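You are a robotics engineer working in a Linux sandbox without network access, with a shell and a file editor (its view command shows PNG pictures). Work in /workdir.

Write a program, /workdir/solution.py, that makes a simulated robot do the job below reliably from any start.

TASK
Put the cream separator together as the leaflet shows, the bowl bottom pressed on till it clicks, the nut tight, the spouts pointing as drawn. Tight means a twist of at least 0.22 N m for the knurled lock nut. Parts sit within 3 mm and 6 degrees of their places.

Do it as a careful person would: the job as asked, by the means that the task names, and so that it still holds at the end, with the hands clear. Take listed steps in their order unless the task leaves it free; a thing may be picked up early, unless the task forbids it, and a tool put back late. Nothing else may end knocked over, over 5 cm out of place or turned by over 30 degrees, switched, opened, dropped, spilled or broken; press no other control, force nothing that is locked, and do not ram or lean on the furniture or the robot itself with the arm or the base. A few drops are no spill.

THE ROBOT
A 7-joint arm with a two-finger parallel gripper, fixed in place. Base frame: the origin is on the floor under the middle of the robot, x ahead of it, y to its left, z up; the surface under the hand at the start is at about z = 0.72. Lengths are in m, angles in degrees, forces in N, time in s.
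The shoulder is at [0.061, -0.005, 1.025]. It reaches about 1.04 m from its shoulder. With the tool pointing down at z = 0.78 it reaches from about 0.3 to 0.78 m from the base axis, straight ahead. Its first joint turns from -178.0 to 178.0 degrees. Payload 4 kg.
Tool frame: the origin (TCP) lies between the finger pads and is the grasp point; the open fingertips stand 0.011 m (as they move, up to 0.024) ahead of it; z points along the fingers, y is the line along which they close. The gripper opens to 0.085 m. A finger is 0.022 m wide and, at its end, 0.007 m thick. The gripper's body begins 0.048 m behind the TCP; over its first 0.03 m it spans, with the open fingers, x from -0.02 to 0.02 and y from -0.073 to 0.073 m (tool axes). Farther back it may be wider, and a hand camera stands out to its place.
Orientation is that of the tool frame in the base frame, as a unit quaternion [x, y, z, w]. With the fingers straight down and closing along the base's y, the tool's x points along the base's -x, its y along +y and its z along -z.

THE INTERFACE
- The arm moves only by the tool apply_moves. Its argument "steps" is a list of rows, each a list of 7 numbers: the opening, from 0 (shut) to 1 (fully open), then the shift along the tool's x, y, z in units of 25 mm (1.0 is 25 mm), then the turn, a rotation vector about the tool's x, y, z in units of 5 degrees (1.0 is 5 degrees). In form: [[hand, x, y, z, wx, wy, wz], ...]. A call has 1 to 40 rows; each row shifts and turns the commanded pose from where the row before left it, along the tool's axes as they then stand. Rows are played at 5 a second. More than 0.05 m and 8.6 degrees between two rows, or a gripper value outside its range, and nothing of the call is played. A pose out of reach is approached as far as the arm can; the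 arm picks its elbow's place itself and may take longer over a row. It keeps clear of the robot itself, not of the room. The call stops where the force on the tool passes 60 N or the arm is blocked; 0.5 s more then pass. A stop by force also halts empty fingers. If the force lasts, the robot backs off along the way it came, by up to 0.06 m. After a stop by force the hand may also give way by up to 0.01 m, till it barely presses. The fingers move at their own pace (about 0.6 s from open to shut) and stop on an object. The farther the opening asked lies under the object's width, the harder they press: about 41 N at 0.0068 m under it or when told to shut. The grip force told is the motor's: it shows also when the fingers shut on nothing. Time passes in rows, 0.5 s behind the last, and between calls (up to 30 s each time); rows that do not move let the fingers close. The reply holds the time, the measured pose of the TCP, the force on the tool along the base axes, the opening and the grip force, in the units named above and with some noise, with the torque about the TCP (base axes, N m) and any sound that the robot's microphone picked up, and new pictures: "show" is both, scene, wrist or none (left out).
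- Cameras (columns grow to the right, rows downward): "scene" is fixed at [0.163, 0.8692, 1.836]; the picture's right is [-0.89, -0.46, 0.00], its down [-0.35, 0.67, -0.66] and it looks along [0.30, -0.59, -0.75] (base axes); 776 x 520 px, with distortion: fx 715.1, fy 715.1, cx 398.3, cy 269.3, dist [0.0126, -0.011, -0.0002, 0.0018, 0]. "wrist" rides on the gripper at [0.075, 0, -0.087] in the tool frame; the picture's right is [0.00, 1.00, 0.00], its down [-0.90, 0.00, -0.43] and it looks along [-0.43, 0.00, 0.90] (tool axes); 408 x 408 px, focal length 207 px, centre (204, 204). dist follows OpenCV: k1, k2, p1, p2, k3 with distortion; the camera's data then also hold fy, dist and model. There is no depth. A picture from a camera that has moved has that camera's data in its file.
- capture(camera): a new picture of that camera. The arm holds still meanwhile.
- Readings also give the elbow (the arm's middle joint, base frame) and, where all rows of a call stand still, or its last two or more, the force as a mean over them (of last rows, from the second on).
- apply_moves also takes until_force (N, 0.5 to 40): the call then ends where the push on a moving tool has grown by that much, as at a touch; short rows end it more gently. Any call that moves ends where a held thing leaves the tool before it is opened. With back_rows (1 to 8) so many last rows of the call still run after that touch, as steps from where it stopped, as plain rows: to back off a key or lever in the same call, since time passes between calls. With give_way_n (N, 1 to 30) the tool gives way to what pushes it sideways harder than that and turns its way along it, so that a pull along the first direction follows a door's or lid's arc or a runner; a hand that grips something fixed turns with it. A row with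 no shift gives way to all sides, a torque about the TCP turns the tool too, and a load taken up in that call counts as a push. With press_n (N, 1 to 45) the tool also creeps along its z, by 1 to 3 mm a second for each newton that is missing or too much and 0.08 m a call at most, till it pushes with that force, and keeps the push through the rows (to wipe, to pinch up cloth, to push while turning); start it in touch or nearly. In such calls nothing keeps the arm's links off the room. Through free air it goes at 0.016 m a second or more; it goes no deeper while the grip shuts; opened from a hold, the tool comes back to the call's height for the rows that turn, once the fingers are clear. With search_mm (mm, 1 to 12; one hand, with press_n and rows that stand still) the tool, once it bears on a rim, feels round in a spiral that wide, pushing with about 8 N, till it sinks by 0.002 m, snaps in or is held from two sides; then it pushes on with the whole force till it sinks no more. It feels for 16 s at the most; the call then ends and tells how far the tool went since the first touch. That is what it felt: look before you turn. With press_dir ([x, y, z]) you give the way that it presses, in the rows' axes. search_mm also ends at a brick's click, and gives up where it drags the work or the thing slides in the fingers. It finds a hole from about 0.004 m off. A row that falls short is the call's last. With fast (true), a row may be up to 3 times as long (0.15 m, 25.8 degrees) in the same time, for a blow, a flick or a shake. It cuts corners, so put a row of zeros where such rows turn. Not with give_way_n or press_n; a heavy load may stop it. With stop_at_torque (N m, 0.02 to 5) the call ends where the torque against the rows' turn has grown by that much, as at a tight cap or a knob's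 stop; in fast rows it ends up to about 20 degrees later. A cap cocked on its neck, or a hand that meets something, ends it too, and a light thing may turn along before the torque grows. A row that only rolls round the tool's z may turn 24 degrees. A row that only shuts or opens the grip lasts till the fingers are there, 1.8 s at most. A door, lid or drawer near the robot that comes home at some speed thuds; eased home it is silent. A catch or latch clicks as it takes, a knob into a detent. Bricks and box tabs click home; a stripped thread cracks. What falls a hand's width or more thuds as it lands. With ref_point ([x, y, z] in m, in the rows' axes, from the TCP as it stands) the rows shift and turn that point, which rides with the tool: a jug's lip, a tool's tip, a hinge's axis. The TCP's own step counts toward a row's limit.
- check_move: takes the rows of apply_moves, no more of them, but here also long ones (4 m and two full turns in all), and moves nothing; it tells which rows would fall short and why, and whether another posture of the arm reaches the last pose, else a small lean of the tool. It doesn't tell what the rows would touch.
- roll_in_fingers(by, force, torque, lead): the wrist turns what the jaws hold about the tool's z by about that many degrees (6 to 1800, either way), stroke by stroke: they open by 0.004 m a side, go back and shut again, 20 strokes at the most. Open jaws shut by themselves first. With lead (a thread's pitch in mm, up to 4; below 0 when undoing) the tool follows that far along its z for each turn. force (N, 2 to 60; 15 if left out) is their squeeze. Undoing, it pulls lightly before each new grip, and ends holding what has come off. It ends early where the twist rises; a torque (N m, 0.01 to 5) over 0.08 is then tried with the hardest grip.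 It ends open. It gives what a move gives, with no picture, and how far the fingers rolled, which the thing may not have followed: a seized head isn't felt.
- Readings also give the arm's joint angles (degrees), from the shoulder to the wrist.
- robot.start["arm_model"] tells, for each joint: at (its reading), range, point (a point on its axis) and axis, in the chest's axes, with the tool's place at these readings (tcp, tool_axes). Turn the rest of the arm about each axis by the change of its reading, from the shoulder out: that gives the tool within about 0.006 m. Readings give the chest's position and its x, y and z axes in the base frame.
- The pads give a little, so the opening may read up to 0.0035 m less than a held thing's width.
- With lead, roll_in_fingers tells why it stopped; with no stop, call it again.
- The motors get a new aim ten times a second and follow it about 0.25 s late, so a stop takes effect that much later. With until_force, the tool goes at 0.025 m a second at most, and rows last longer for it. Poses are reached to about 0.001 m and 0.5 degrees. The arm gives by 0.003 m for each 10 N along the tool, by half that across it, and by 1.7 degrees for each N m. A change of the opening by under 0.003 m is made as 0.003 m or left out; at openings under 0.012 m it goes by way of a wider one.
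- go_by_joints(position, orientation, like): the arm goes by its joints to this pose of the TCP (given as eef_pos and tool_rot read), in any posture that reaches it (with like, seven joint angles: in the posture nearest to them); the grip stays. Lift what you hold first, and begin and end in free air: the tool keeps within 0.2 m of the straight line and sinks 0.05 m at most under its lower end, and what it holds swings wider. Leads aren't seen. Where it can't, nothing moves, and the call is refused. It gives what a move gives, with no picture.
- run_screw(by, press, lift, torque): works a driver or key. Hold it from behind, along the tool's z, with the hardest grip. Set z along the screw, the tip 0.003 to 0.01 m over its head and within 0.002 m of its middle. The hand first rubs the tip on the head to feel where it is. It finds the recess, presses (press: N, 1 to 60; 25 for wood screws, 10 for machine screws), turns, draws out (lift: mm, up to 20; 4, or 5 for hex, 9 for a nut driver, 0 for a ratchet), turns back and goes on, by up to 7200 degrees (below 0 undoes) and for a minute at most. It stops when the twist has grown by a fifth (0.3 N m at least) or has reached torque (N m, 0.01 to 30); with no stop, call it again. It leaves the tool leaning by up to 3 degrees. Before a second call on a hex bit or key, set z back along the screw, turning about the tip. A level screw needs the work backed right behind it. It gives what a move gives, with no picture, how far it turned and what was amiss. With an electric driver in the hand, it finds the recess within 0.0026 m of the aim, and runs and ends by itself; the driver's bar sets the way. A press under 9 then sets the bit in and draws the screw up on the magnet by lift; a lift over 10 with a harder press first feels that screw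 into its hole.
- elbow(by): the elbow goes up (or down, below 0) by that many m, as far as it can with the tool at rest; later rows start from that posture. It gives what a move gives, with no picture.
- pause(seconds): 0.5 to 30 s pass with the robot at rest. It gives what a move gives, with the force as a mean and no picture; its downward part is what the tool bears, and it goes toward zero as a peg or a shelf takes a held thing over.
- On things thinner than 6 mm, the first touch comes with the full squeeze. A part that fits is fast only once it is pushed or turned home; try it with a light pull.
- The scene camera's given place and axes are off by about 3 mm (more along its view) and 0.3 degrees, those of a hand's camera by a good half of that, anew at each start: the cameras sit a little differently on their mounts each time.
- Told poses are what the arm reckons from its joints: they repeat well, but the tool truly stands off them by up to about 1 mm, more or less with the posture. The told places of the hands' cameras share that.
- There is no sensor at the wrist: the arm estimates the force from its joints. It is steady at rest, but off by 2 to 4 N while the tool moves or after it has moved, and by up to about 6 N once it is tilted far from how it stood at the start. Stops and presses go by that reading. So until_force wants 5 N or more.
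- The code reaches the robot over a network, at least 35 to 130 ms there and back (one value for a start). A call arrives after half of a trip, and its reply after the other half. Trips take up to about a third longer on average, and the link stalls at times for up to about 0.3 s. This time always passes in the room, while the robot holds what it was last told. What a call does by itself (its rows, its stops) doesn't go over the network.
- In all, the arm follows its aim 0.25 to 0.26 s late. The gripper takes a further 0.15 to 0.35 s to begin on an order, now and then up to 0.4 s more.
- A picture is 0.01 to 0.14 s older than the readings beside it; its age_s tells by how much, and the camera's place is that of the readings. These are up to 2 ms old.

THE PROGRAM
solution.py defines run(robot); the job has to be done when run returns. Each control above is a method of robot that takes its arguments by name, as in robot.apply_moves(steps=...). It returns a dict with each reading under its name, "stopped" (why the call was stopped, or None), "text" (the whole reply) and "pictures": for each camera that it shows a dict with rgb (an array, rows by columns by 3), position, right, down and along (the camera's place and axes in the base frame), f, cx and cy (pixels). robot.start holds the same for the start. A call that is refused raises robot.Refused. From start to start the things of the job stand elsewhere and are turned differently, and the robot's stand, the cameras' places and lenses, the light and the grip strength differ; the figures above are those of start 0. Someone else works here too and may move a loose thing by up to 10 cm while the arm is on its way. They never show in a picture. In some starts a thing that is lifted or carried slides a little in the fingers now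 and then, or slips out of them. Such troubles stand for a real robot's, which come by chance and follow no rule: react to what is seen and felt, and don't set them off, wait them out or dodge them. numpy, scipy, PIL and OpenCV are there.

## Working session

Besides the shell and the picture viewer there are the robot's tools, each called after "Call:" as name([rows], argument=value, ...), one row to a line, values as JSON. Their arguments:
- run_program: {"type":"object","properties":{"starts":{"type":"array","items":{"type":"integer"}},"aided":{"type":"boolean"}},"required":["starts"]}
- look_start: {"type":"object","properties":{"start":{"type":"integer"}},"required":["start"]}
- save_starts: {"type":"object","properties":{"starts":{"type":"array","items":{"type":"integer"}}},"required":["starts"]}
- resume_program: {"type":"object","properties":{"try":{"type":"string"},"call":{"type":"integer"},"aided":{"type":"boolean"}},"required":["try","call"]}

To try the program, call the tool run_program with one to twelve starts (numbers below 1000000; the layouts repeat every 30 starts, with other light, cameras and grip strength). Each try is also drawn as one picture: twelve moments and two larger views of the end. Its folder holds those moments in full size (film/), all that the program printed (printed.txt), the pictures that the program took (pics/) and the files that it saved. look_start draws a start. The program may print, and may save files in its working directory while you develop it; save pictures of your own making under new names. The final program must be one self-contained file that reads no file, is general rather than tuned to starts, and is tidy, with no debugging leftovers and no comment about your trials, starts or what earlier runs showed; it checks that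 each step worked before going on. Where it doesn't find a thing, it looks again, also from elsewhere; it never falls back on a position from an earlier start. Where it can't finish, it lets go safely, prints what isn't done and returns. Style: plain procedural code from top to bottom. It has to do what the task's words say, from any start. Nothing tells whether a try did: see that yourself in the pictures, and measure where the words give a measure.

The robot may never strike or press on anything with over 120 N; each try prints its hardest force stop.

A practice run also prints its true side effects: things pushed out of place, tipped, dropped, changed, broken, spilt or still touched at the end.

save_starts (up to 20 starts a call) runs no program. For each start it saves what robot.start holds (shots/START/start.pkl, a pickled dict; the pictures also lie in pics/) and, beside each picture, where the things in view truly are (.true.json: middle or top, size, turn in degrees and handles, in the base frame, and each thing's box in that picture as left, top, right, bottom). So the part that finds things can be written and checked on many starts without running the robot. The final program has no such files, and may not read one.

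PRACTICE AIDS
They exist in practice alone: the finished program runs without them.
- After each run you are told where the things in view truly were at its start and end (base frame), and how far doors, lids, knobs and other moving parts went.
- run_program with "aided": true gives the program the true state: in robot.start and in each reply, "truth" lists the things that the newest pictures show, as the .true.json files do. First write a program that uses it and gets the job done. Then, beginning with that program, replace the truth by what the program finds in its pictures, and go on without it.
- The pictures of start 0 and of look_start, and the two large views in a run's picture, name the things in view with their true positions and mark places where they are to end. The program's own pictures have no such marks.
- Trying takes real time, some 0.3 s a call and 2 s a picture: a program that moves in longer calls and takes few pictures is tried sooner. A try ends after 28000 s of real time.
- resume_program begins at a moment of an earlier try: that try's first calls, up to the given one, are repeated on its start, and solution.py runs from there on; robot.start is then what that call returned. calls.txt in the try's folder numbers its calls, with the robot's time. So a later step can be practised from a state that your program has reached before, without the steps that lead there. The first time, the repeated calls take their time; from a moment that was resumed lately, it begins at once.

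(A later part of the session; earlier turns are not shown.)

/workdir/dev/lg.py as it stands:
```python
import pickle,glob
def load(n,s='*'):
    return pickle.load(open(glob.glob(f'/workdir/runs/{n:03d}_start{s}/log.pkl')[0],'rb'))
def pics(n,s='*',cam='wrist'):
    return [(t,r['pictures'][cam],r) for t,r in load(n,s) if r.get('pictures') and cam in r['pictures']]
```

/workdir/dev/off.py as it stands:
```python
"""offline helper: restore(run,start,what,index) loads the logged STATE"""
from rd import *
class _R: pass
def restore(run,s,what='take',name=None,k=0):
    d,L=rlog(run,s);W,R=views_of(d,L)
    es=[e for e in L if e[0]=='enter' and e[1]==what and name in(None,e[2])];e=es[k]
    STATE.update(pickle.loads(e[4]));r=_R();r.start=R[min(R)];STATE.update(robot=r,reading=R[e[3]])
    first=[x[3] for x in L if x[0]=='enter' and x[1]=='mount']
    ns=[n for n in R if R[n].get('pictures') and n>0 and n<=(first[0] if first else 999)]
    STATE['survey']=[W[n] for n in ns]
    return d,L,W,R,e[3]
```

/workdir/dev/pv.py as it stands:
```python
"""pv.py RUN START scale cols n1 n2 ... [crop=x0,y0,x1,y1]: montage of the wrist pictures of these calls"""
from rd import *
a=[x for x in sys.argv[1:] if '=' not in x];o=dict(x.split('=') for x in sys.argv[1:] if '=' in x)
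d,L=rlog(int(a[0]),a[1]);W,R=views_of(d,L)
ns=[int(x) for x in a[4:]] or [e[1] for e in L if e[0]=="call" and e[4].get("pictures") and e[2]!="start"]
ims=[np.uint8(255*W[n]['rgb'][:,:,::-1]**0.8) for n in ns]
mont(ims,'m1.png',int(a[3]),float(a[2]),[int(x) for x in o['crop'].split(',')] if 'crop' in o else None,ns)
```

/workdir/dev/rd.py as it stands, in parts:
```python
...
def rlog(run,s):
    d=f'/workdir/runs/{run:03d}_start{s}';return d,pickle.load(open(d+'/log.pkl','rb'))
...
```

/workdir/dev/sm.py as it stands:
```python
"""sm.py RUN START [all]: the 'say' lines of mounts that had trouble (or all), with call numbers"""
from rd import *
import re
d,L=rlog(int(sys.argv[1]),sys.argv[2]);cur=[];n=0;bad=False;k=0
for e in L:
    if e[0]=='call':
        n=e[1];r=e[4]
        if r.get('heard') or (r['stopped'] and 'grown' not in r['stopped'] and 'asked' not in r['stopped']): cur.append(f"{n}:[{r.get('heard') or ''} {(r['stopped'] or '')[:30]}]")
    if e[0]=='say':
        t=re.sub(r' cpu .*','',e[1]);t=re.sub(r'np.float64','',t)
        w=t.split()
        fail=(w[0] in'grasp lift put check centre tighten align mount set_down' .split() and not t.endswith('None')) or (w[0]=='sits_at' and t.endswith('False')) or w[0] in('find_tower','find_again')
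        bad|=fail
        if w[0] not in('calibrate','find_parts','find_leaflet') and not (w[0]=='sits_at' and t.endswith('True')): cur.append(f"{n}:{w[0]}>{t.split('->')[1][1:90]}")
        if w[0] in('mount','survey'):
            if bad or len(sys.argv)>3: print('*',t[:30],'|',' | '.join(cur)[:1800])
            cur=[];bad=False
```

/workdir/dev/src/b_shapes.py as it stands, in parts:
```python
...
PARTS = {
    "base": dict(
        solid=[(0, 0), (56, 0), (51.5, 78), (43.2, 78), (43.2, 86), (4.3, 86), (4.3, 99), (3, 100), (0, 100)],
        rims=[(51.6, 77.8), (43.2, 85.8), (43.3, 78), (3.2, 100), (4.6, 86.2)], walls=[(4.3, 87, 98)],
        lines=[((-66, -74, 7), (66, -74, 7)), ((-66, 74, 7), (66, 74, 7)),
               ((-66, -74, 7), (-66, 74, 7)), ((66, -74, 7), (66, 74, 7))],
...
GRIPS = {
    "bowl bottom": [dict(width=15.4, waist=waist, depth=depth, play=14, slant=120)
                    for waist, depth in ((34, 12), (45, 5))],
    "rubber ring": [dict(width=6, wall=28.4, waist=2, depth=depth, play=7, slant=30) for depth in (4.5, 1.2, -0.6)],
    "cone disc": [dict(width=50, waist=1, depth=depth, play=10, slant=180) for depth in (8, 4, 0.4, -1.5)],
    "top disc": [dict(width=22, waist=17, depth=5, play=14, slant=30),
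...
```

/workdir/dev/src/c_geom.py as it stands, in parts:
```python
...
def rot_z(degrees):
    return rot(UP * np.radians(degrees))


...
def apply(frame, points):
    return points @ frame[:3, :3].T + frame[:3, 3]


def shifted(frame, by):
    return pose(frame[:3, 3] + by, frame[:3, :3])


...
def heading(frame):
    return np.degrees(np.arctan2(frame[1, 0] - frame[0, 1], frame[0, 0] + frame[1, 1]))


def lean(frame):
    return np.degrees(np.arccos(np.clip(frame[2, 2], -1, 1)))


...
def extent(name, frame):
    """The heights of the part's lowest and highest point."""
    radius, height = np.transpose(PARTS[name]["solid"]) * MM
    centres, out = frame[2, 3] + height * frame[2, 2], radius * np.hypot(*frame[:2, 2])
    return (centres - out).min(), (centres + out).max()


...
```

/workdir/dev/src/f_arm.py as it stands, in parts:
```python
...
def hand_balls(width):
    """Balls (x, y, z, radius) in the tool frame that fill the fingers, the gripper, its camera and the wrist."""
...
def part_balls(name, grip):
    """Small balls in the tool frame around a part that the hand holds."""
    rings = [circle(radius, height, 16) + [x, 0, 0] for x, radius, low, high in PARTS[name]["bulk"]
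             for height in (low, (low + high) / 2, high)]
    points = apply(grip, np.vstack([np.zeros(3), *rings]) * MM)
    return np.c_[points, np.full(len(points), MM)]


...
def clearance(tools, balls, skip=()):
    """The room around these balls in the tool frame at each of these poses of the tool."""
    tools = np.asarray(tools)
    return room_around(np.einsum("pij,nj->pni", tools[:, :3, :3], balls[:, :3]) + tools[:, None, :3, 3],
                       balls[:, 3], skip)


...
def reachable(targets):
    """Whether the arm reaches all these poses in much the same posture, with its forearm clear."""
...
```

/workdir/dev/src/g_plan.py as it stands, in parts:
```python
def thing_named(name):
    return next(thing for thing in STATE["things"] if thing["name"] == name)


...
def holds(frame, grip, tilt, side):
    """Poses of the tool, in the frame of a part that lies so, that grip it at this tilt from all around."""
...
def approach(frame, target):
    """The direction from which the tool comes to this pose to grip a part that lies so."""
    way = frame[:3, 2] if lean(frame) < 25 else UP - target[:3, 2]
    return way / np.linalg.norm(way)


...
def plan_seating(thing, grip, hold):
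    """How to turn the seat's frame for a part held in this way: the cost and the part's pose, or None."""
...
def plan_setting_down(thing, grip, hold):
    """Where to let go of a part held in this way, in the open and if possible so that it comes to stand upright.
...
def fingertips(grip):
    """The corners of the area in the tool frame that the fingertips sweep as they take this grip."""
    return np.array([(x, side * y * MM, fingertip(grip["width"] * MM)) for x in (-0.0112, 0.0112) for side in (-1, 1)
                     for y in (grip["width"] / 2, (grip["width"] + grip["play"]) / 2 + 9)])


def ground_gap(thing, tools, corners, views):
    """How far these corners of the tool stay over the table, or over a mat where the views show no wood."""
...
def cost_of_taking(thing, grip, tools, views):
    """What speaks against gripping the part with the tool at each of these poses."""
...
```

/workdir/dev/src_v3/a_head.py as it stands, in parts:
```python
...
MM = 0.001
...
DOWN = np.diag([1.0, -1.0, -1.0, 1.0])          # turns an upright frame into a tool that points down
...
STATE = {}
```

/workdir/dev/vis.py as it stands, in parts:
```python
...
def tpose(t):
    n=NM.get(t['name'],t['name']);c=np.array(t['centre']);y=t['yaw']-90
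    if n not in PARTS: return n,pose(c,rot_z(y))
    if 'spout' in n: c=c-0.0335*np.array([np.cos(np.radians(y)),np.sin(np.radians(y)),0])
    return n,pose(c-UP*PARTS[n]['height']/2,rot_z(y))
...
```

```bash
cd /workdir/dev; cat r.sh; ./r.sh 27 27 496 550 | cut -c1-210; python3 - <<'E'
from rd import *
d,L=rlog(27,27)
for e in L:
    if e[0]=='call' and 490<e[1]<640 and e[4].get('truth'):
        print(e[1],[(t['name'][:7],t['centre'],t['tilt'],t.get('yaw')) for t in e[4]['truth'] if t['name'] in('cream spout','float chamber')])
E
```

```text
#!/bin/sh
python3 rd.py "$@" | sed -e 's/mean force=\[[^]]*\]//' -e 's/stopped in row \([0-9]*\): the force.*/STOP\1/' -e "s/{'until_force': \([0-9]*\)}/uf\1/" | grep -v go_by
    fit cream spout v[496] q0.72 (580.2,-85.2,867.8) l0.4 h179.7 d[0.2, -0.1, 0.1] err[-0.3, -0.1, 0.3] z867.5 tilt0
    fit cream spout v[496] q0.72 (580.2,-85.3,867.7) l0.5 h179.7 d[0.2, -0.2, -0.0] err[-0.3, -0.2, 0.2] z867.5 tilt0
    fit cream spout v[496] q0.72 (580.2,-85.3,867.7) l0.5 h179.7 d[0.2, -0.2, -0.0] err[-0.3, -0.2, 0.2] z867.5 tilt0
  # sits_at cream spout -> True cpu 0.2
  # check cream spout -> None cpu 0.2
  # turned_to_mark cream spout -> ('(580.1,-85.1,867.7)l0.5h180', np.float64(179.8), np.float64(0.73)) cpu 0.5
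  # align cream spout -> None cpu 0.6
  # mount cream spout -> None cpu 19.0
  # plan_grip float chamber -> w4 d11 (18.2,49.8,39.5)l0.0h160 cpu 0.1
499 apply t1004 (460.9,-75.7,966.6) l10.3 h-10.0 F[0, -1, -2] w16.8/0   
    fit float chamber v[502] q0.76 (420.7,-93.7,719.6) l0.4 h179.7 d[0.6, -0.1, -0.6] err[-0.2, 0.2, 0.1] z719.5 tilt0
    fit float chamber v[502] q0.76 (420.8,-93.9,719.9) l0.0 h179.7 d[0.0, -0.1, -0.1] err[-0.2, 0.1, 0.4] z719.5 tilt0
    fit float chamber v[502] q0.76 (420.7,-93.7,719.6) l0.4 h179.7 d[-0.1, 0.2, -0.4] err[-0.2, 0.2, 0.1] z719.5 tilt0
    fit float chamber v[502] q0.76 (420.8,-93.9,719.9) l0.0 h179.7 d[0.0, -0.1, -0.1] err[-0.2, 0.1, 0.4] z719.5 tilt0
  # plan_grip float chamber -> w4 d11 (18.1,49.8,39.5)l0.0h160 cpu 0.2
503 apply t1008 (402.4,-143.4,791.1) l0.3 h-20.3 F[1, -2, -2] w16.8/0  
    fit float chamber v[504] q0.72 (420.8,-93.7,719.7) l0.1 h179.7 d[0.0, 0.2, -0.3] err[-0.2, 0.3, 0.2] z719.5 tilt0
    fit float chamber v[504] q0.72 (420.8,-93.8,719.9) l0.0 h179.7 d[0.0, -0.1, -0.1] err[-0.2, 0.2, 0.4] z719.5 tilt0
    fit float chamber v[502, 504] q0.74 (420.8,-93.7,719.7) l0.2 h179.7 d[-0.0, 0.1, -0.3] err[-0.2, 0.2, 0.2] z719.5 tilt0
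    fit float chamber v[502, 504] q0.74 (420.8,-93.8,719.9) l0.0 h179.7 d[-0.0, -0.1, -0.1] err[-0.2, 0.2, 0.4] z719.5 tilt0
505 apply t1010 (402.6,-143.4,784.6) l0.3 h-20.3 F[0, -2, -1] w16.8/0  
506 apply t1012 (402.6,-143.4,758.6) l0.3 h-20.3 F[1, 0, 1] w16.8/0 uf7 
507 apply t1013 (402.6,-143.4,758.5) l0.3 h-20.3 F[1, 0, 1] w3.2/40   
  # grasp float chamber -> None cpu 0.6
508 apply t1015 (402.6,-143.7,788.3) l0.3 h-20.3 F[1, -3, -2] w3.2/40 uf20 
509 apply t1016 (402.7,-143.8,827.8) l0.3 h-20.3 F[-1, 0, -2] w3.2/40  
    fit float chamber v[510] q0.62 (420.3,-94.3,789.3) l0.2 h179.7 d[-0.7, 0.1, 0.0] err[-0.6, -0.2, 0.8] z788.5 tilt0
    fit float chamber v[510] q0.62 (420.2,-94.4,789.4) l0.4 h179.7 d[-0.8, -0.0, 0.2] err[-0.7, -0.3, 0.9] z788.5 tilt0
    fit float chamber v[510] q0.62 (420.2,-94.4,789.4) l0.5 h179.7 d[-0.8, -0.0, 0.2] err[-0.7, -0.3, 0.9] z788.5 tilt0
  # lift float chamber -> None cpu 0.1
  # put float chamber -> refused: there is no clear way cpu 1.1
511 apply t1019 (402.8,-142.9,938.3) l0.2 h-20.1 F[0, -1, -1] w3.2/40  
    fit float chamber v[514] q0.47 (544.9,-43.3,931.2) l0.5 h-173.8 d[-0.0, -0.1, -0.1] err[-0.1, -0.5, -0.3] z931.5 tilt0
    fit float chamber v[514] q0.49 (544.8,-43.0,930.7) l1.0 h-173.8 d[-0.1, 0.2, -0.5] err[-0.2, -0.3, -0.8] z931.5 tilt0
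    fit float chamber v[514] q0.48 (544.8,-43.0,930.7) l1.0 h-173.8 d[-0.1, 0.2, -0.6] err[-0.2, -0.3, -0.8] z931.5 tilt0
    fit float chamber v[514] q0.48 (544.8,-42.9,930.6) l1.1 h-173.8 d[-0.1, 0.3, 9.3] err[-0.2, -0.2, -0.9] z931.5 tilt0
    fit float chamber v[514] q0.46 (544.7,-42.8,930.3) l1.0 h-173.8 d[-0.2, 0.3, 19.1] err[-0.2, -0.1, -1.2] z931.5 tilt0
    fit float chamber v[514] q0.24 (543.8,-37.3,900.8) l7.2 h-173.8 d[-1.1, 5.8, -0.4] err[-1.3, 3.5, -30.8] z931.5 tilt0
    fit float chamber v[514] q0.23 (537.1,-42.7,935.9) l25.0 h-173.8 d[3.2, -2.2, 1.3] err[-0.8, -1.8, 2.7] z931.5 tilt0
    fit float chamber v[514] q0.48 (544.7,-42.9,930.7) l1.0 h-173.8 d[5.5, -1.2, -1.5] err[-0.2, -0.2, -0.8] z931.5 tilt0
    fit float chamber v[514] q0.48 (544.8,-43.0,930.7) l1.1 h-173.6 d[-5.8, 1.6, -1.1] err[-0.2, -0.3, -0.8] z931.5 tilt0
    fit float chamber v[514] q0.24 (557.0,-44.4,937.5) l20.5 h-173.1 d[1.1, 1.5, 3.7] err[5.9, -1.3, 4.9] z931.5 tilt0
    fit cream spout v[514] q0.20 (584.1,-82.2,867.7) l0.0 h179.8 d[3.9, 3.0, -0.0] err[-67.3, -11.6, -74.8] z942.5 tilt74
  # candidates cream spout -> [(0.55, '(576.2,-89.9,870.9)l6.7h-170')] cpu 1.7
  # find_tower  -> True cpu 2.3
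    fit float chamber v[524] q0.64 (541.0,-47.4,931.5) l0.3 h-174.4 d[0.1, 0.2, 0.0] err[0.1, -0.5, 0.0] z931.5 tilt0
    fit float chamber v[524] q0.64 (541.0,-47.4,931.5) l0.4 h-174.4 d[0.0, 0.2, 0.0] err[0.1, -0.4, 0.0] z931.5 tilt0
    fit float chamber v[524] q0.64 (541.0,-47.4,931.5) l0.4 h-174.4 d[0.0, 0.2, 0.0] err[0.1, -0.4, 0.0] z931.5 tilt0
    fit cream spout v[524] q0.45 (577.4,-87.8,867.8) l0.0 h-170.1 d[1.2, 2.1, 0.1] err[-0.6, 0.4, -5.7] z873.5 tilt6
525 apply t1040 (563.3,-140.7,951.0) l0.2 h-14.4 F[0, -3, -2] w3.2/40  
    fit float chamber v[526] q0.62 (576.2,-89.7,912.3) l0.2 h-174.4 d[0.0, 0.1, -0.4] err[-0.8, 0.4, -0.2] z912.5 tilt0
    fit float chamber v[526] q0.62 (576.2,-89.7,912.4) l0.4 h-174.4 d[-0.0, 0.0, -0.3] err[-0.8, 0.4, -0.1] z912.5 tilt0
    fit float chamber v[526] q0.62 (576.2,-89.7,912.4) l0.4 h-174.4 d[-0.0, 0.0, -0.3] err[-0.8, 0.4, -0.1] z912.5 tilt0
527 apply t1041 (563.9,-140.7,943.4) l0.2 h-14.3 F[2, -1, -2] w3.2/40 uf7 
528 apply t1042 (563.9,-140.8,938.4) l0.2 h-14.3 F[1, 0, -2] w3.2/41 uf7 
529 apply t1044 (563.8,-141.0,935.5) l0.2 h-14.4 F[1, -1, 0] w3.2/40 uf7 STOP6
530 apply t1048 (566.0,-139.0,928.4) l0.4 h-14.3 F[1, 0, -2] w3.2/40 {'press_n': 10, 'search_mm': 3, 'press_dir': [np.float64(-0.003969218550094879), np.float64(0.0005001535471389716), np.float64(0.999991997543
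531 apply t1050 (566.0,-139.0,928.4) l0.4 h-14.3 F[2, 0, -2] w3.2/40 uf7 STOP3
532 apply t1051 (566.0,-139.1,928.4) l0.4 h-14.3 F[2, 0, -2] w16.0/0   
  # put float chamber -> None cpu 2.9
533 apply t1053 (566.0,-139.2,958.4) l0.5 h-14.3 F[1, -2, -2] w16.0/0  
534 apply t1053 (566.0,-139.1,964.4) l0.3 h-14.3 F[1, -2, -2] w16.0/0  
    fit float chamber v[535] q0.63 (578.6,-87.7,889.5) l0.3 h-170.2 d[2.5, 1.9, -0.5] err[-0.4, 0.2, -0.0] z889.5 tilt0
    fit float chamber v[535] q0.64 (578.6,-87.5,889.2) l0.7 h-170.2 d[2.5, 2.1, -0.8] err[-0.4, 0.3, -0.3] z889.5 tilt0
    fit float chamber v[535] q0.63 (578.6,-87.5,889.1) l0.7 h-170.2 d[2.5, 2.1, -0.9] err[-0.4, 0.3, -0.4] z889.5 tilt0
  # sits_at float chamber -> True cpu 0.2
  # check float chamber -> None cpu 0.2
  # plan_grip float chamber -> w4 d11 (26.5,-45.9,39.5)l0.0h-150 cpu 0.2
    fit float chamber v[537] q0.78 (578.3,-88.4,889.2) l0.4 h-170.2 d[-0.3, -0.7, -0.8] err[-0.7, -0.3, -0.3] z889.5 tilt0
    fit float chamber v[537] q0.78 (578.4,-88.1,889.9) l0.0 h-170.2 d[0.0, 0.2, -0.1] err[-0.6, -0.1, 0.4] z889.5 tilt0
    fit float chamber v[537] q0.78 (578.3,-88.4,889.2) l0.4 h-170.2 d[-0.1, -0.3, -0.6] err[-0.6, -0.3, -0.3] z889.5 tilt0
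    fit float chamber v[537] q0.78 (578.4,-88.1,889.9) l0.0 h-170.2 d[0.0, 0.2, -0.1] err[-0.6, -0.1, 0.4] z889.5 tilt0
  # plan_grip float chamber -> w4 d11 (26.5,-45.9,39.5)l0.0h-150 cpu 0.2
538 apply t1060 (544.6,-47.0,961.5) l0.1 h39.7 F[0, -1, 0] w16.0/0  
    fit float chamber v[539] q0.75 (578.7,-88.1,889.4) l0.2 h-170.2 d[0.3, -0.0, -0.4] err[-0.3, -0.1, -0.1] z889.5 tilt0
    fit float chamber v[539] q0.74 (578.7,-87.9,889.8) l0.0 h-170.2 d[-0.0, 0.1, -0.2] err[-0.3, 0.1, 0.3] z889.5 tilt0
    fit float chamber v[537, 539] q0.75 (578.6,-88.2,889.4) l0.3 h-170.2 d[-0.1, -0.3, -0.4] err[-0.4, -0.2, -0.1] z889.5 tilt0
    fit float chamber v[537, 539] q0.74 (578.6,-88.0,889.7) l0.0 h-170.2 d[-0.0, 0.1, -0.3] err[-0.4, -0.0, 0.2] z889.5 tilt0
540 apply t1062 (544.4,-47.2,954.1) l0.1 h39.7 F[0, -1, 0] w16.0/0  
541 apply t1063 (545.0,-47.4,928.8) l0.1 h39.7 F[-1, -1, -1] w16.0/0 uf7 
542 apply t1065 (544.9,-47.3,928.8) l0.0 h39.7 F[-1, -1, -1] w4.3/42   
  # grasp float chamber -> None cpu 1.0
543 apply t1065 (542.5,-48.3,930.1) l0.3 h39.9 F[-1, 0, -1] w4.3/42 uf10 
544 apply t1066 (542.5,-48.5,930.1) l0.3 h39.8 F[-1, 0, -1] w4.3/41 uf10  
545 apply t1067 (543.4,-47.7,929.0) l0.3 h39.9 F[-1, 2, 2] w4.3/42 uf7 
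546 apply t1068 (542.5,-48.7,927.7) l0.3 h39.9 F[-1, -2, 0] w16.0/0   
547 apply t1070 (542.3,-48.8,958.4) l0.2 h39.9 F[0, -1, -1] w16.0/0  
548 apply t1070 (541.9,-48.7,965.1) l0.3 h39.9 F[0, -1, -1] w16.0/0  
    fit float chamber v[549] q0.74 (578.1,-87.4,889.3) l0.3 h-170.2 d[2.0, 2.2, -0.7] err[0.1, -0.4, -0.2] z889.5 tilt0
    fit float chamber v[549] q0.74 (578.1,-87.5,889.2) l0.4 h-170.2 d[2.0, 2.1, -0.8] err[0.1, -0.4, -0.3] z889.5 tilt0
    fit float chamber v[549] q0.74 (578.1,-87.5,889.2) l0.4 h-170.2 d[2.0, 2.1, -0.8] err[0.1, -0.4, -0.3] z889.5 tilt0
  # sits_at float chamber -> True cpu 0.2
  # check float chamber -> None cpu 0.2
  # plan_grip float chamber -> w4 d11 (52.2,9.2,39.5)l0.0h100 cpu 0.2
491 [('cream s', [0.547, -0.085, 0.892], 0, -90.0), ('float c', [0.421, -0.094, 0.737], 0, -57.0)]
492 [('cream s', [0.547, -0.085, 0.882], 0, -90.0), ('float c', [0.421, -0.094, 0.737], 0, -57.0)]
493 [('cream s', [0.547, -0.085, 0.882], 0, -90.0), ('float c', [0.421, -0.094, 0.737], 0, -57.0)]
494 [('cream s', [0.547, -0.085, 0.882], 0, -90.0), ('float c', [0.421, -0.094, 0.737], 0, -57.0)]
495 [('cream s', [0.547, -0.085, 0.882], 0, -90.0), ('float c', [0.421, -0.094, 0.737], 0, -57.0)]
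496 [('cream s', [0.547, -0.085, 0.882], 0, -90.0), ('float c', [0.421, -0.094, 0.737], 0, -57.0)]
497 [('cream s', [0.547, -0.085, 0.882], 0, -90.0), ('float c', [0.421, -0.094, 0.737], 0, -57.0)]
498 [('cream s', [0.547, -0.085, 0.882], 0, -90.0), ('float c', [0.421, -0.094, 0.737], 0, -57.0)]
499 [('cream s', [0.547, -0.085, 0.882], 0, -90.0), ('float c', [0.421, -0.094, 0.737], 0, -57.0)]
500 [('cream s', [0.547, -0.085, 0.882], 0, -90.0), ('float c', [0.421, -0.094, 0.737], 0, -57.0)]
501 [('cream s', [0.547, -0.085, 0.882], 0, -90.0), ('float c', [0.421, -0.094, 0.737], 0, -57.0)]
502 [('cream s', [0.547, -0.085, 0.882], 0, -90.0), ('float c', [0.421, -0.094, 0.737], 0, -57.0)]
503 [('cream s', [0.547, -0.085, 0.882], 0, -90.0), ('float c', [0.421, -0.094, 0.737], 0, -57.0)]
504 [('cream s', [0.547, -0.085, 0.882], 0, -90.0), ('float c', [0.421, -0.094, 0.737], 0, -57.0)]
505 [('cream s', [0.547, -0.085, 0.882], 0, -90.0), ('float c', [0.421, -0.094, 0.737], 0, -57.0)]
506 [('cream s', [0.547, -0.085, 0.882], 0, -90.0), ('float c', [0.421, -0.094, 0.737], 0, -57.0)]
507 [('cream s', [0.547, -0.085, 0.882], 0, -90.0), ('float c', [0.42, -0.094, 0.738], 0, -56.0)]
508 [('cream s', [0.547, -0.085, 0.882], 0, -90.0), ('float c', [0.42, -0.094, 0.767], 0, -56.0)]
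509 [('cream s', [0.547, -0.085, 0.882], 0, -90.0), ('float c', [0.421, -0.094, 0.807], 0, -56.0)]
510 [('cream s', [0.547, -0.085, 0.882], 0, -90.0), ('float c', [0.421, -0.094, 0.806], 0, -56.0)]
511 [('cream s', [0.557, -0.085, 0.913], 21, -90.0), ('float c', [0.421, -0.093, 0.917], 0, -56.0)]
512 [('cream s', [0.559, -0.085, 0.917], 24, -90.0), ('float c', [0.42, -0.093, 0.939], 0, -56.0)]
513 [('cream s', [0.618, -0.073, 0.957], 74, -86.0), ('float c', [0.546, -0.043, 0.949], 0, -49.0)]
514 [('cream s', [0.618, -0.073, 0.957], 74, -86.0), ('float c', [0.545, -0.043, 0.949], 0, -49.0)]
515 [('cream s', [0.545, -0.094, 0.888], 6, -80.0), ('float c', [0.466, -0.014, 1.016], 20, -46.0)]
516 [('cream s', [0.545, -0.094, 0.888], 6, -80.0), ('float c', [0.466, -0.014, 1.016], 20, -46.0)]
517 [('cream s', [0.545, -0.094, 0.888], 6, -80.0), ('float c', [0.547, -0.131, 1.015], 10, -57.0)]
518 [('cream s', [0.545, -0.094, 0.888], 6, -80.0), ('float c', [0.547, -0.13, 1.016], 10, -56.0)]
519 [('cream s', [0.545, -0.094, 0.888], 6, -80.0), ('float c', [0.628, -0.039, 1.015], 0, -45.0)]
520 [('cream s', [0.545, -0.094, 0.888], 6, -80.0), ('float c', [0.628, -0.039, 1.015], 0, -45.0)]
521 [('cream s', [0.545, -0.094, 0.888], 6, -80.0), ('float c', [0.556, 0.073, 1.016], 10, -34.0)]
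522 [('cream s', [0.545, -0.094, 0.888], 6, -80.0), ('float c', [0.556, 0.072, 1.015], 10, -34.0)]
523 [('cream s', [0.545, -0.094, 0.888], 6, -80.0), ('float c', [0.541, -0.048, 0.949], 0, -50.0)]
524 [('cream s', [0.545, -0.094, 0.888], 6, -80.0), ('float c', [0.541, -0.047, 0.949], 0, -50.0)]
525 [('cream s', [0.545, -0.094, 0.888], 6, -80.0), ('float c', [0.576, -0.09, 0.93], 0, -50.0)]
526 [('cream s', [0.545, -0.094, 0.888], 6, -80.0), ('float c', [0.577, -0.09, 0.93], 0, -50.0)]
527 [('cream s', [0.546, -0.093, 0.886], 5, -80.0), ('float c', [0.577, -0.09, 0.922], 0, -50.0)]
528 [('cream s', [0.546, -0.091, 0.882], 0, -78.0), ('float c', [0.577, -0.09, 0.917], 0, -50.0)]
529 [('cream s', [0.546, -0.091, 0.882], 0, -78.0), ('float c', [0.576, -0.09, 0.914], 0, -50.0)]
530 [('cream s', [0.546, -0.094, 0.882], 0, -78.0), ('float c', [0.579, -0.088, 0.907], 0, -50.0)]
531 [('cream s', [0.546, -0.094, 0.882], 0, -78.0), ('float c', [0.579, -0.088, 0.907], 0, -50.0)]
532 [('cream s', [0.546, -0.094, 0.882], 0, -78.0), ('float c', [0.579, -0.088, 0.907], 0, -50.0)]
533 [('cream s', [0.546, -0.094, 0.882], 0, -78.0), ('float c', [0.579, -0.088, 0.907], 0, -50.0)]
534 [('cream s', [0.546, -0.094, 0.882], 0, -78.0), ('float c', [0.579, -0.088, 0.907], 0, -50.0)]
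535 [('cream s', [0.546, -0.094, 0.882], 0, -78.0), ('float c', [0.579, -0.088, 0.907], 0, -50.0)]
536 [('cream s', [0.546, -0.094, 0.882], 0, -78.0), ('float c', [0.579, -0.088, 0.907], 0, -50.0)]
537 [('cream s', [0.546, -0.094, 0.882], 0, -78.0), ('float c', [0.579, -0.088, 0.907], 0, -50.0)]
538 [('cream s', [0.546, -0.094, 0.882], 0, -78.0), ('float c', [0.579, -0.088, 0.907], 0, -50.0)]
539 [('cream s', [0.546, -0.094, 0.882], 0, -78.0), ('float c', [0.579, -0.088, 0.907], 0, -50.0)]
540 [('cream s', [0.546, -0.094, 0.882], 0, -78.0), ('float c', [0.579, -0.088, 0.907], 0, -50.0)]
541 [('cream s', [0.546, -0.094, 0.882], 0, -78.0), ('float c', [0.579, -0.088, 0.907], 0, -50.0)]
542 [('cream s', [0.546, -0.094, 0.882], 0, -78.0), ('float c', [0.579, -0.088, 0.907], 0, -50.0)]
543 [('cream s', [0.545, -0.095, 0.882], 1, -78.0), ('float c', [0.577, -0.089, 0.909], 0, -50.0)]
544 [('cream s', [0.545, -0.095, 0.883], 1, -78.0), ('float c', [0.577, -0.089, 0.909], 0, -50.0)]
545 [('cream s', [0.545, -0.094, 0.882], 0, -78.0), ('float c', [0.577, -0.088, 0.908], 0, -50.0)]
546 [('cream s', [0.546, -0.094, 0.882], 0, -77.0), ('float c', [0.578, -0.087, 0.907], 0, -49.0)]
547 [('cream s', [0.546, -0.094, 0.882], 0, -77.0), ('float c', [0.578, -0.087, 0.907], 0, -49.0)]
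548 [('cream s', [0.546, -0.094, 0.882], 0, -77.0), ('float c', [0.578, -0.087, 0.907], 0, -49.0)]
549 [('cream s', [0.546, -0.094, 0.882], 0, -77.0), ('float c', [0.578, -0.087, 0.907], 0, -49.0)]
550 [('cream s', [0.546, -0.094, 0.882], 0, -77.0), ('float c', [0.578, -0.087, 0.907], 0, -49.0)]
551 [('cream s', [0.546, -0.094, 0.882], 0, -77.0), ('float c', [0.578, -0.087, 0.907], 0, -49.0)]
552 [('cream s', [0.546, -0.094, 0.882], 0, -77.0), ('float c', [0.578, -0.087, 0.907], 0, -49.0)]
553 [('cream s', [0.546, -0.094, 0.882], 0, -77.0), ('float c', [0.578, -0.087, 0.907], 0, -49.0)]
554 [('cream s', [0.546, -0.094, 0.882], 0, -77.0), ('float c', [0.578, -0.087, 0.907], 0, -49.0)]
555 [('cream s', [0.546, -0.094, 0.882], 0, -77.0), ('float c', [0.578, -0.087, 0.907], 0, -49.0)]
556 [('cream s', [0.546, -0.094, 0.882], 0, -77.0), ('float c', [0.578, -0.087, 0.907], 0, -50.0)]
557 [('cream s', [0.545, -0.096, 0.883], 1, -77.0), ('float c', [0.577, -0.089, 0.909], 1, -50.0)]
558 [('cream s', [0.545, -0.096, 0.883], 1, -77.0), ('float c', [0.577, -0.089, 0.909], 1, -49.0)]
559 [('cream s', [0.545, -0.095, 0.882], 1, -77.0), ('float c', [0.577, -0.089, 0.908], 1, -49.0)]
560 [('cream s', [0.546, -0.094, 0.882], 0, -76.0), ('float c', [0.578, -0.087, 0.907], 0, -49.0)]
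561 [('cream s', [0.546, -0.094, 0.882], 0, -76.0), ('float c', [0.578, -0.087, 0.907], 0, -49.0)]
562 [('cream s', [0.546, -0.094, 0.882], 0, -76.0), ('float c', [0.578, -0.087, 0.907], 0, -49.0)]
563 [('cream s', [0.546, -0.094, 0.882], 0, -76.0), ('float c', [0.578, -0.087, 0.907], 0, -49.0)]
564 [('cream s', [0.546, -0.094, 0.882], 0, -76.0), ('float c', [0.578, -0.087, 0.907], 0, -49.0)]
565 [('cream s', [0.546, -0.094, 0.882], 0, -76.0), ('float c', [0.578, -0.087, 0.907], 0, -49.0)]
566 [('cream s', [0.546, -0.094, 0.882], 0, -76.0), ('float c', [0.578, -0.087, 0.907], 0, -49.0)]
567 [('cream s', [0.546, -0.094, 0.882], 0, -76.0), ('float c', [0.578, -0.087, 0.907], 0, -49.0)]
568 [('cream s', [0.546, -0.094, 0.882], 0, -76.0), ('float c', [0.578, -0.087, 0.907], 0, -49.0)]
569 [('cream s', [0.546, -0.094, 0.882], 0, -76.0), ('float c', [0.578, -0.087, 0.907], 0, -49.0)]
570 [('cream s', [0.546, -0.094, 0.882], 0, -76.0), ('float c', [0.578, -0.087, 0.907], 0, -49.0)]
571 [('cream s', [0.545, -0.095, 0.882], 1, -76.0), ('float c', [0.577, -0.088, 0.908], 0, -49.0)]
572 [('cream s', [0.545, -0.095, 0.882], 1, -76.0), ('float c', [0.577, -0.088, 0.908], 0, -49.0)]
573 [('cream s', [0.545, -0.095, 0.882], 1, -76.0), ('float c', [0.577, -0.088, 0.908], 0, -49.0)]
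574 [('cream s', [0.546, -0.094, 0.882], 0, -76.0), ('float c', [0.578, -0.087, 0.907], 0, -50.0)]
575 [('cream s', [0.546, -0.094, 0.882], 0, -76.0), ('float c', [0.578, -0.087, 0.907], 0, -50.0)]
576 [('cream s', [0.546, -0.094, 0.882], 0, -76.0), ('float c', [0.578, -0.087, 0.907], 0, -50.0)]
577 [('cream s', [0.546, -0.094, 0.882], 0, -76.0), ('float c', [0.578, -0.087, 0.907], 0, -50.0)]
578 [('cream s', [0.546, -0.094, 0.882], 0, -76.0), ('float c', [0.578, -0.087, 0.907], 0, -50.0)]
579 [('cream s', [0.546, -0.094, 0.882], 0, -76.0), ('float c', [0.578, -0.087, 0.907], 0, -50.0)]
580 [('cream s', [0.546, -0.094, 0.882], 0, -76.0), ('float c', [0.578, -0.087, 0.907], 0, -50.0)]
581 [('cream s', [0.546, -0.094, 0.882], 0, -76.0), ('float c', [0.578, -0.087, 0.907], 0, -50.0)]
582 [('cream s', [0.546, -0.094, 0.882], 0, -76.0), ('float c', [0.578, -0.087, 0.907], 0, -50.0)]
583 [('cream s', [0.546, -0.094, 0.882], 0, -76.0), ('float c', [0.578, -0.087, 0.907], 0, -50.0)]
584 [('cream s', [0.546, -0.094, 0.882], 0, -77.0), ('float c', [0.578, -0.087, 0.907], 0, -50.0)]
585 [('cream s', [0.545, -0.096, 0.883], 1, -77.0), ('float c', [0.577, -0.089, 0.908], 0, -50.0)]
586 [('cream s', [0.545, -0.096, 0.883], 1, -77.0), ('float c', [0.577, -0.089, 0.908], 0, -50.0)]
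587 [('cream s', [0.545, -0.096, 0.883], 1, -77.0), ('float c', [0.577, -0.089, 0.908], 1, -50.0)]
588 [('cream s', [0.547, -0.094, 0.882], 0, -77.0), ('float c', [0.579, -0.087, 0.907], 0, -51.0)]
589 [('cream s', [0.547, -0.094, 0.882], 0, -77.0), ('float c', [0.579, -0.087, 0.907], 0, -51.0)]
590 [('cream s', [0.547, -0.094, 0.882], 0, -77.0), ('float c', [0.579, -0.087, 0.907], 0, -51.0)]
591 [('cream s', [0.547, -0.094, 0.882], 0, -77.0), ('float c', [0.579, -0.087, 0.907], 0, -51.0)]
592 [('cream s', [0.547, -0.094, 0.882], 0, -77.0), ('float c', [0.579, -0.087, 0.907], 0, -51.0)]
593 [('cream s', [0.547, -0.094, 0.882], 0, -77.0), ('float c', [0.579, -0.087, 0.907], 0, -51.0)]
594 [('cream s', [0.547, -0.094, 0.882], 0, -77.0), ('float c', [0.579, -0.087, 0.907], 0, -51.0)]
595 [('cream s', [0.547, -0.094, 0.882], 0, -77.0), ('float c', [0.579, -0.087, 0.907], 0, -51.0)]
596 [('cream s', [0.547, -0.094, 0.882], 0, -77.0), ('float c', [0.579, -0.087, 0.907], 0, -51.0)]
597 [('cream s', [0.547, -0.094, 0.882], 0, -77.0), ('float c', [0.579, -0.087, 0.907], 0, -51.0)]
598 [('cream s', [0.547, -0.094, 0.882], 0, -77.0), ('float c', [0.579, -0.087, 0.907], 0, -51.0)]
599 [('cream s', [0.545, -0.095, 0.882], 1, -76.0), ('float c', [0.577, -0.089, 0.908], 0, -51.0)]
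600 [('cream s', [0.545, -0.096, 0.882], 1, -76.0), ('float c', [0.576, -0.089, 0.908], 1, -51.0)]
601 [('cream s', [0.545, -0.096, 0.882], 1, -76.0), ('float c', [0.576, -0.089, 0.908], 1, -51.0)]
602 [('cream s', [0.546, -0.094, 0.882], 0, -76.0), ('float c', [0.578, -0.087, 0.907], 0, -51.0)]
603 [('cream s', [0.546, -0.094, 0.882], 0, -76.0), ('float c', [0.578, -0.087, 0.907], 0, -51.0)]
604 [('cream s', [0.546, -0.094, 0.882], 0, -76.0), ('float c', [0.578, -0.087, 0.907], 0, -51.0)]
605 [('cream s', [0.546, -0.094, 0.882], 0, -76.0), ('float c', [0.578, -0.087, 0.907], 0, -51.0)]
606 [('cream s', [0.546, -0.094, 0.882], 0, -76.0), ('float c', [0.578, -0.087, 0.907], 0, -51.0)]
607 [('cream s', [0.546, -0.094, 0.882], 0, -76.0), ('float c', [0.578, -0.087, 0.907], 0, -51.0)]
608 [('cream s', [0.546, -0.094, 0.882], 0, -76.0), ('float c', [0.578, -0.087, 0.907], 0, -51.0)]
609 [('cream s', [0.546, -0.094, 0.882], 0, -76.0), ('float c', [0.578, -0.087, 0.907], 0, -51.0)]
610 [('cream s', [0.546, -0.094, 0.882], 0, -76.0), ('float c', [0.578, -0.087, 0.907], 0, -51.0)]
611 [('cream s', [0.546, -0.094, 0.882], 0, -76.0), ('float c', [0.578, -0.087, 0.907], 0, -51.0)]
612 [('cream s', [0.546, -0.094, 0.882], 0, -76.0), ('float c', [0.578, -0.087, 0.907], 0, -51.0)]
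613 [('cream s', [0.546, -0.094, 0.882], 0, -76.0), ('float c', [0.578, -0.087, 0.907], 0, -51.0)]
614 [('cream s', [0.546, -0.094, 0.882], 0, -76.0), ('float c', [0.578, -0.087, 0.907], 0, -51.0)]
615 [('cream s', [0.546, -0.094, 0.882], 0, -76.0), ('float c', [0.578, -0.087, 0.907], 0, -51.0)]
616 [('cream s', [0.546, -0.094, 0.882], 0, -76.0), ('float c', [0.578, -0.087, 0.907], 0, -51.0)]
617 [('cream s', [0.546, -0.094, 0.882], 0, -76.0), ('float c', [0.578, -0.087, 0.907], 0, -51.0)]
618 [('cream s', [0.546, -0.094, 0.882], 0, -76.0), ('float c', [0.578, -0.087, 0.907], 0, -51.0)]
619 [('cream s', [0.546, -0.094, 0.882], 0, -76.0), ('float c', [0.578, -0.087, 0.907], 0, -51.0)]
620 [('cream s', [0.546, -0.094, 0.882], 0, -76.0), ('float c', [0.578, -0.087, 0.907], 0, -51.0)]
621 [('cream s', [0.546, -0.094, 0.882], 0, -76.0), ('float c', [0.578, -0.087, 0.907], 0, -51.0)]
622 [('cream s', [0.546, -0.094, 0.882], 0, -76.0), ('float c', [0.578, -0.087, 0.907], 0, -51.0)]
623 [('cream s', [0.546, -0.094, 0.882], 0, -76.0), ('float c', [0.578, -0.087, 0.907], 0, -52.0)]
624 [('cream s', [0.546, -0.096, 0.882], 0, -75.0), ('float c', [0.577, -0.089, 0.908], 0, -51.0)]
625 [('cream s', [0.546, -0.096, 0.882], 1, -75.0), ('float c', [0.577, -0.089, 0.908], 0, -51.0)]
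626 [('cream s', [0.546, -0.095, 0.882], 0, -75.0), ('float c', [0.577, -0.088, 0.907], 0, -51.0)]
627 [('cream s', [0.546, -0.095, 0.882], 0, -75.0), ('float c', [0.578, -0.088, 0.907], 0, -51.0)]
628 [('cream s', [0.546, -0.095, 0.882], 0, -75.0), ('float c', [0.578, -0.088, 0.907], 0, -51.0)]
629 [('cream s', [0.546, -0.095, 0.882], 0, -75.0), ('float c', [0.578, -0.088, 0.907], 0, -51.0)]
630 [('cream s', [0.546, -0.095, 0.882], 0, -75.0), ('float c', [0.578, -0.088, 0.907], 0, -51.0)]
631 [('cream s', [0.546, -0.095, 0.882], 0, -75.0), ('float c', [0.578, -0.088, 0.907], 0, -51.0)]
632 [('cream s', [0.546, -0.095, 0.882], 0, -75.0), ('float c', [0.578, -0.088, 0.907], 0, -51.0)]
633 [('cream s', [0.546, -0.095, 0.882], 0, -75.0), ('float c', [0.578, -0.088, 0.907], 0, -51.0)]
634 [('cream s', [0.546, -0.095, 0.882], 0, -75.0), ('float c', [0.578, -0.088, 0.907], 0, -51.0)]
635 [('cream s', [0.546, -0.095, 0.882], 0, -75.0), ('float c', [0.578, -0.088, 0.907], 0, -51.0)]
636 [('cream s', [0.546, -0.095, 0.882], 0, -75.0), ('float c', [0.578, -0.088, 0.907], 0, -51.0)]
637 [('cream s', [0.546, -0.095, 0.882], 0, -75.0), ('float c', [0.578, -0.088, 0.907], 0, -51.0)]
638 [('cream s', [0.546, -0.095, 0.882], 0, -75.0), ('float c', [0.578, -0.088, 0.907], 0, -51.0)]
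639 [('cream s', [0.546, -0.095, 0.882], 0, -75.0), ('float c', [0.578, -0.088, 0.907], 0, -51.0)]
```

```bash
cd /workdir/dev; cat t25.py | head -40; ls ../shots | tr '\n' ' '; grep -n "def tpose" -A14 vis.py
```

```text
"""fallen poses: t25.py name:tilt ..."""
from off import *
import time
rng=np.random.default_rng(1)
def drop(th,tilt):
    nm=th['name'];th['frame']=None
    while 1:
        p=apply(STATE['table'],np.array([rng.uniform(-0.15,0.2),rng.uniform(-0.45,0.2),0]))
        f=pose(p,rot_z(rng.uniform(0,360))@rot([0,np.radians(tilt),0]));f=shifted(f,p-middle(nm,f));c=colours_at(p[None]+UP*0.004,STATE['survey'],[])
        wood=len(c) and np.median(c[:,0]/c[:,1])>1.04
        f=shifted(f,UP*(TABLE+TRAY*(not wood)-extent(nm,f)[0]))
        if clearance([f],part_balls(nm,np.eye(4)))[0]>0.002: th['frame']=f;return
if __name__=='__main__':
  for a in sys.argv[1:]:
    nm,tilt=a.split(':');o=[]
    for run,s in [(21,18),(21,19),(21,20),(20,3),(20,4)]:
        d,L,W,R,n=restore(run,s,'mount',nm,3 if nm=='cone disc' else 0);th=next(t for t in STATE['things'] if t['name']==nm and not t['done'])
        for k in range(2):
            drop(th,float(tilt));t=time.time();g,h=plan_grip(th,STATE['survey'])
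            if g is None:
                f=th['frame'];near=sorted((round(clearance([f],part_balls(nm,np.eye(4)),[x for x in STATE['things']+STATE['racks'] if x is not y])[0]*1000),y['name']) for y in STATE['things']+STATE['racks'] if y is not th)[:2]
                best=min((c,k,t) for k,g in enumerate(GRIPS[nm]) for t in (0,10,20,30,-15,-30,45,60,75,90,-45,-60,-75,-90) if abs(t)<=g['slant'] for c in cost_of_taking(th,g,f@holds(f,g,t,1),STATE['survey']))
                o.append(f"NONE[{np.round(f[:3,3],3).tolist()} {near} {best[0]:.0f} g{best[1]} t{best[2]}]");continue
            e=plan_seating(th,g,h);sd=None if e else plan_setting_down(th,g,h)
            o.append(f"{lean(th['frame']@h@DOWN):.0f}>"+(f"seat{lean(h@DOWN):.0f}" if e else f"sd{lean(sd[1]):.0f}/{lean(sd[1]@h@DOWN):.0f}"))
    print(a,*o,f'{time.time()-t:.0f}s',flush=True)
0 1 10 11 12 13 14 15 16 17 18 19 2 20 21 22 23 24 25 26 27 28 29 3 4 5 6 7 8 9 12:def tpose(t):
13-    n=NM.get(t['name'],t['name']);c=np.array(t['centre']);y=t['yaw']-90
14-    if n not in PARTS: return n,pose(c,rot_z(y))
15-    if 'spout' in n: c=c-0.0335*np.array([np.cos(np.radians(y)),np.sin(np.radians(y)),0])
16-    return n,pose(c-UP*PARTS[n]['height']/2,rot_z(y))
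17-def truths(log):
18-    T={}
19-    for _,r in log:
20-        for t in r.get('truth',[]): T[(t['name'],tuple(t['centre']))]=t
21-    return [tpose(t)+(t,) for t in T.values()]
22-def show(name,frame,view,size=300,cover=(),zoom=1.25,label=None,extra=()):
23-    part=PARTS[name];ctr=apply(frame,UP*part['height']/2);p=project(view,ctr[None])[0]
24-    d=apply(inverse(camera(view)),ctr)[2];h=max(part['radius'],part['height']/2)*view['focal'][0]/max(d,0.03)*zoom;s=size/(2*h)
25-    M=np.array([[s,0,size/2-s*p[0]],[0,s,size/2-s*p[1]]])
26-    im=cv2.warpAffine(np.uint8(255*view['rgb'][:,:,::-1]**0.8),M,(size,size),flags=cv2.INTER_CUBIC)
```

```bash
cd /workdir/dev; cat > t33.py <<'E'
from vis import *
import json
for s in range(30):
    T=json.load(open(glob.glob(f'../shots/{s}/pics/*scene.true.json')[0]))
    T=T if isinstance(T,list) else T.get('things') or list(T.values())[0]
    P=[tpose(t) for t in T if 'centre' in t and 'yaw' in t]
    b=[f for n,f in P if n=='base']
    if not b: print(s,'no base');continue
    b=b[0];out=[]
    for n,f in P:
        if n in('cream spout','float chamber','float','milk tank','tap pin','skim milk spout'):
            for k,(nose,ang) in enumerate((('skim',-90),('cream',0))):
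                if n=='skim milk spout' or (n=='cream spout' and k==1): continue
                line=b[:2,3]+np.outer(np.linspace(0.055,0.11,8),rot_z(heading(b)+ang)[:2,0])
                g=min(np.linalg.norm(line-apply(f,np.array([x*MM,0,0]))[:2],axis=1).min()-r*MM-0.014 for x,r,_,_ in PARTS[n]['bulk'])
                if g<0.05: out.append(f"{n}/{nose} {g*1000:.0f}")
    print(s,*out,sep=' | ')
E
python3 t33.py
```

```text
0
1
2
3
4
5
6
7
8
9
10
11
12
13
14
15
16
17
18
19
20
21
22
23
24
25
26
27 | float chamber/cream -19
28
29
```

```bash
cd /workdir/dev; cat > t34.py <<'E'
from off import *
for s in (29,28,25):
    d,L,W,R,n=restore(27,s,'grasp','bowl bottom',1)
    th=thing_named('bowl bottom');f=th['frame']
    near=sorted((round(clearance([f],part_balls(th['name'],np.eye(4)),[x for x in STATE['things']+STATE['racks'] if x is not y])[0]*1000),y['name']) for y in STATE['things']+STATE['racks'] if y is not th)[:3]
    print(s,n,fmt(f),np.round(f[:3,2],2),near,extent('bowl bottom',f))
    for k,g in enumerate(GRIPS['bowl bottom']):
        for t in (45,60,75,90,105,120,-45,-60,-75,-90,-105,-120):
            H=holds(f,g,t,1);c=cost_of_taking(th,g,f@H,STATE['survey']);i=c.argmin();tg=f@H[i]
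            if c[i]<90:
                e=plan_seating(th,g,H[i]);sd=plan_setting_down(th,g,H[i])
                print('  ',k,t,round(c[i]),'lean',round(lean(tg@DOWN)),'clr',round(clearance([tg],hand_balls(0.03),[th])[0]*1000),'gr',round(ground_gap(th,[tg],fingertips(g),STATE['survey'])[0]*1000),reachable([tg,shifted(tg,approach(f,tg)*0.07)]),e and round(e[0]),sd and round(sd[0]))
E
python3 t34.py; python3 sm.py 27 29 | cut -c1-700;  python3 sm.py 27 25 | head -1| cut -c1-1800
```

```text
29 140 (419.8,157.1,752.4) l109.5 h-1.6 [ 0.14 -0.93 -0.33] [(0, 'base'), (4, 'skim milk spout'), (103, 'cone disc')] (np.float64(0.7200935876712662), np.float64(0.7788103710209979))
28 149 (793.6,164.6,773.6) l130.8 h1.3 [ 0.74 -0.16 -0.65] [(-46, 'base'), (-46, 'bowl hood'), (-46, 'cone disc')] (np.float64(0.7213927357175859), np.float64(0.7948126563121722))
25 68 (513.9,107.4,752.2) l104.9 h6.7 [ 0.08  0.96 -0.26] [(-2, 'cone disc'), (6, 'base'), (9, 'peg')] (np.float64(0.7198994477646891), np.float64(0.779809964347154))
   0 75 5 lean 30 clr 11 gr 2 True None 15
   0 90 3 lean 15 clr 13 gr 2 True None 19
   0 105 2 lean 1 clr 12 gr 4 True None 22
   0 120 5 lean 17 clr 8 gr 5 True None 25
   0 -45 13 lean 60 clr 1 gr 5 True None 16
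   0 -60 9 lean 45 clr 6 gr 3 True None 19
   0 -75 6 lean 30 clr 11 gr 2 True None 22
   0 -90 3 lean 15 clr 13 gr 2 True None 23
   0 -105 2 lean 1 clr 12 gr 4 True None 25
   0 -120 6 lean 23 clr 8 gr 2 True None 29
   1 60 89 lean 46 clr -7 gr 1 True None 16
   1 75 9 lean 32 clr 3 gr 2 True None 16
   1 90 7 lean 15 clr 3 gr 6 True None 19
   1 105 7 lean 1 clr 1 gr 8 True None 22
   1 120 62 lean 17 clr -1 gr 4 True None 25
   1 -45 82 lean 60 clr -5 gr 5 True None 16
   1 -60 59 lean 46 clr 1 gr 1 True None 19
   1 -75 9 lean 30 clr 2 gr 6 True None 20
   1 -90 7 lean 15 clr 3 gr 6 True None 23
   1 -105 7 lean 1 clr 1 gr 8 True None 24
   1 -120 62 lean 17 clr -1 gr 4 True None 27
* mount bowl bottom -> there is  | 18:plan_grip>w15.4 d12 (-0.0,-0.0,46.5)l0.0h-140 | 21:plan_grip>w15.4 d12 (-0.0,-0.0,46.5)l0.0h-140 | 26:grasp>None | 29:lift>None | 31:[thud ] | 31:dropped>(424.4,206.3,816.6)l0.0h173 | 33:put>the held thing left the tool (practice) | 44:candidates>[] | 44:candidates>[(0.44, '(419.8,157.1,752.4)l109.5h-2')] | 44:candidates>[(0.27, '(535.2,37.2,797.3)l130.9h8')] | 60:candidates>[] | 60:candidates>[(0.43, '(712.9,267.1,781.9)l64.6h-178'), (0.41, '(703.9,492.6,748.9)l65.5h-179'), (0.4,  | 60:candidates>[(0.3, '(786.7,219.0,788.4)l146.8h164'), (0.3, '(761.3,215.1,793.7)l146.5h-175'), (0.28,  | 68:candidates>[] | 68:candidates>[(0.3, '(796.1,194.8,747.9)l83.2h-
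* mount bowl bottom -> None | 34:plan_grip>w15.4 d12 (0.0,0.0,46.5)l0.0h-130 | 37:plan_grip>w15.4 d12 (0.0,0.0,46.5)l0.0h-130 | 42:grasp>None | 45:lift>None | 47:dropped>(574.6,61.5,850.9)l0.1h144 | 49:put>the held thing left the tool (practice) | 60:sits_at>False | 60:candidates>[(0.27, '(642.0,-156.0,822.8)l11.6h-0')] | 60:candidates>[(0.35, '(634.6,-103.4,849.1)l85.4h5'), (0.29, '(615.3,-104.7,850.1)l84.5h6'), (0.25, '(5 | 60:candidates>[(0.35, '(633.2,-149.9,877.3)l153.2h2'), (0.35, '(636.9,-151.4,879.1)l166.7h-27'), (0.34, | 68:candidates>[] | 68:candidates>[(0.52, '(513.9,107.4,752.2)l104.9h7'), (0.3, '(516.3,126.7,747.3)l77.6h-1')] | 68:candidates>[] | 68:find_again>True | 68:plan_grip>w15.4 d12 (-2.3,-13.2,32.4)l75.0h80 | 71:plan_grip>w15.4 d12 (-2.3,-13.2,32.4)l75.0h80 | 76:grasp>the fingers met something | 76:put>the fingers met something | 86:candidates>[] | 86:candidates>[(0.52, '(512.2,102.8,751.9)l105.2h6'), (0.3, '(513.9,119.4,746.7)l72.8h-2')] | 86:candidates>[(0.52, '(512.3,102.8,751.9)l105.2h-4')] | 86:find_again>True | 86:plan_grip>w15.4 d12 (-0.0,-13.4,32.4)l75.0h90 | 89:plan_grip>w15.4 d12 (-0.0,-13.4,32.4)l75.0h90 | 94:grasp>the fingers met something | 94:put>the fingers met something | 104:candidates>[] | 104:candidates>[(0.53, '(510.1,100.0,751.8)l105.1h4'), (0.34, '(512.7,119.1,746.9)l77.4h-5')] | 104:candidates>[(0.53, '(510.2,100.0,751.8)l105.2h-6')] | 104:find_again>True | 104:plan_grip>w15.4 d12 (-2.2,-12.3,30.3)l90.0h-100 | 107:plan_grip>w15.4 d12 (-2.2,-12.3,30.1)l90.0h-100 | 112:grasp>None | 115:lift>None | 115:plan_setting_down>(22.6, '(431.1,-84.4,747.6)l40.0h100') | 120:set_down>it was set down to be taken anew | 120:put>it was set down to be taken anew | 130:candidates>[(0.87, '(438.1,-70.5,720.9)l0.3h-0')] | 130:candidates>[(0.29, '(
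```

```bash
cd /workdir/dev; python3 pv.py 27 29 1.2 2 38 40 42 44; ls ../runs/027_start29/film | head -3; ls ../runs/027_start29
```

```text
00_0s.png
01_75s.png
02_132s.png
calls.txt
film
film.png
log.pkl
pics
printed.txt
solution.py
```

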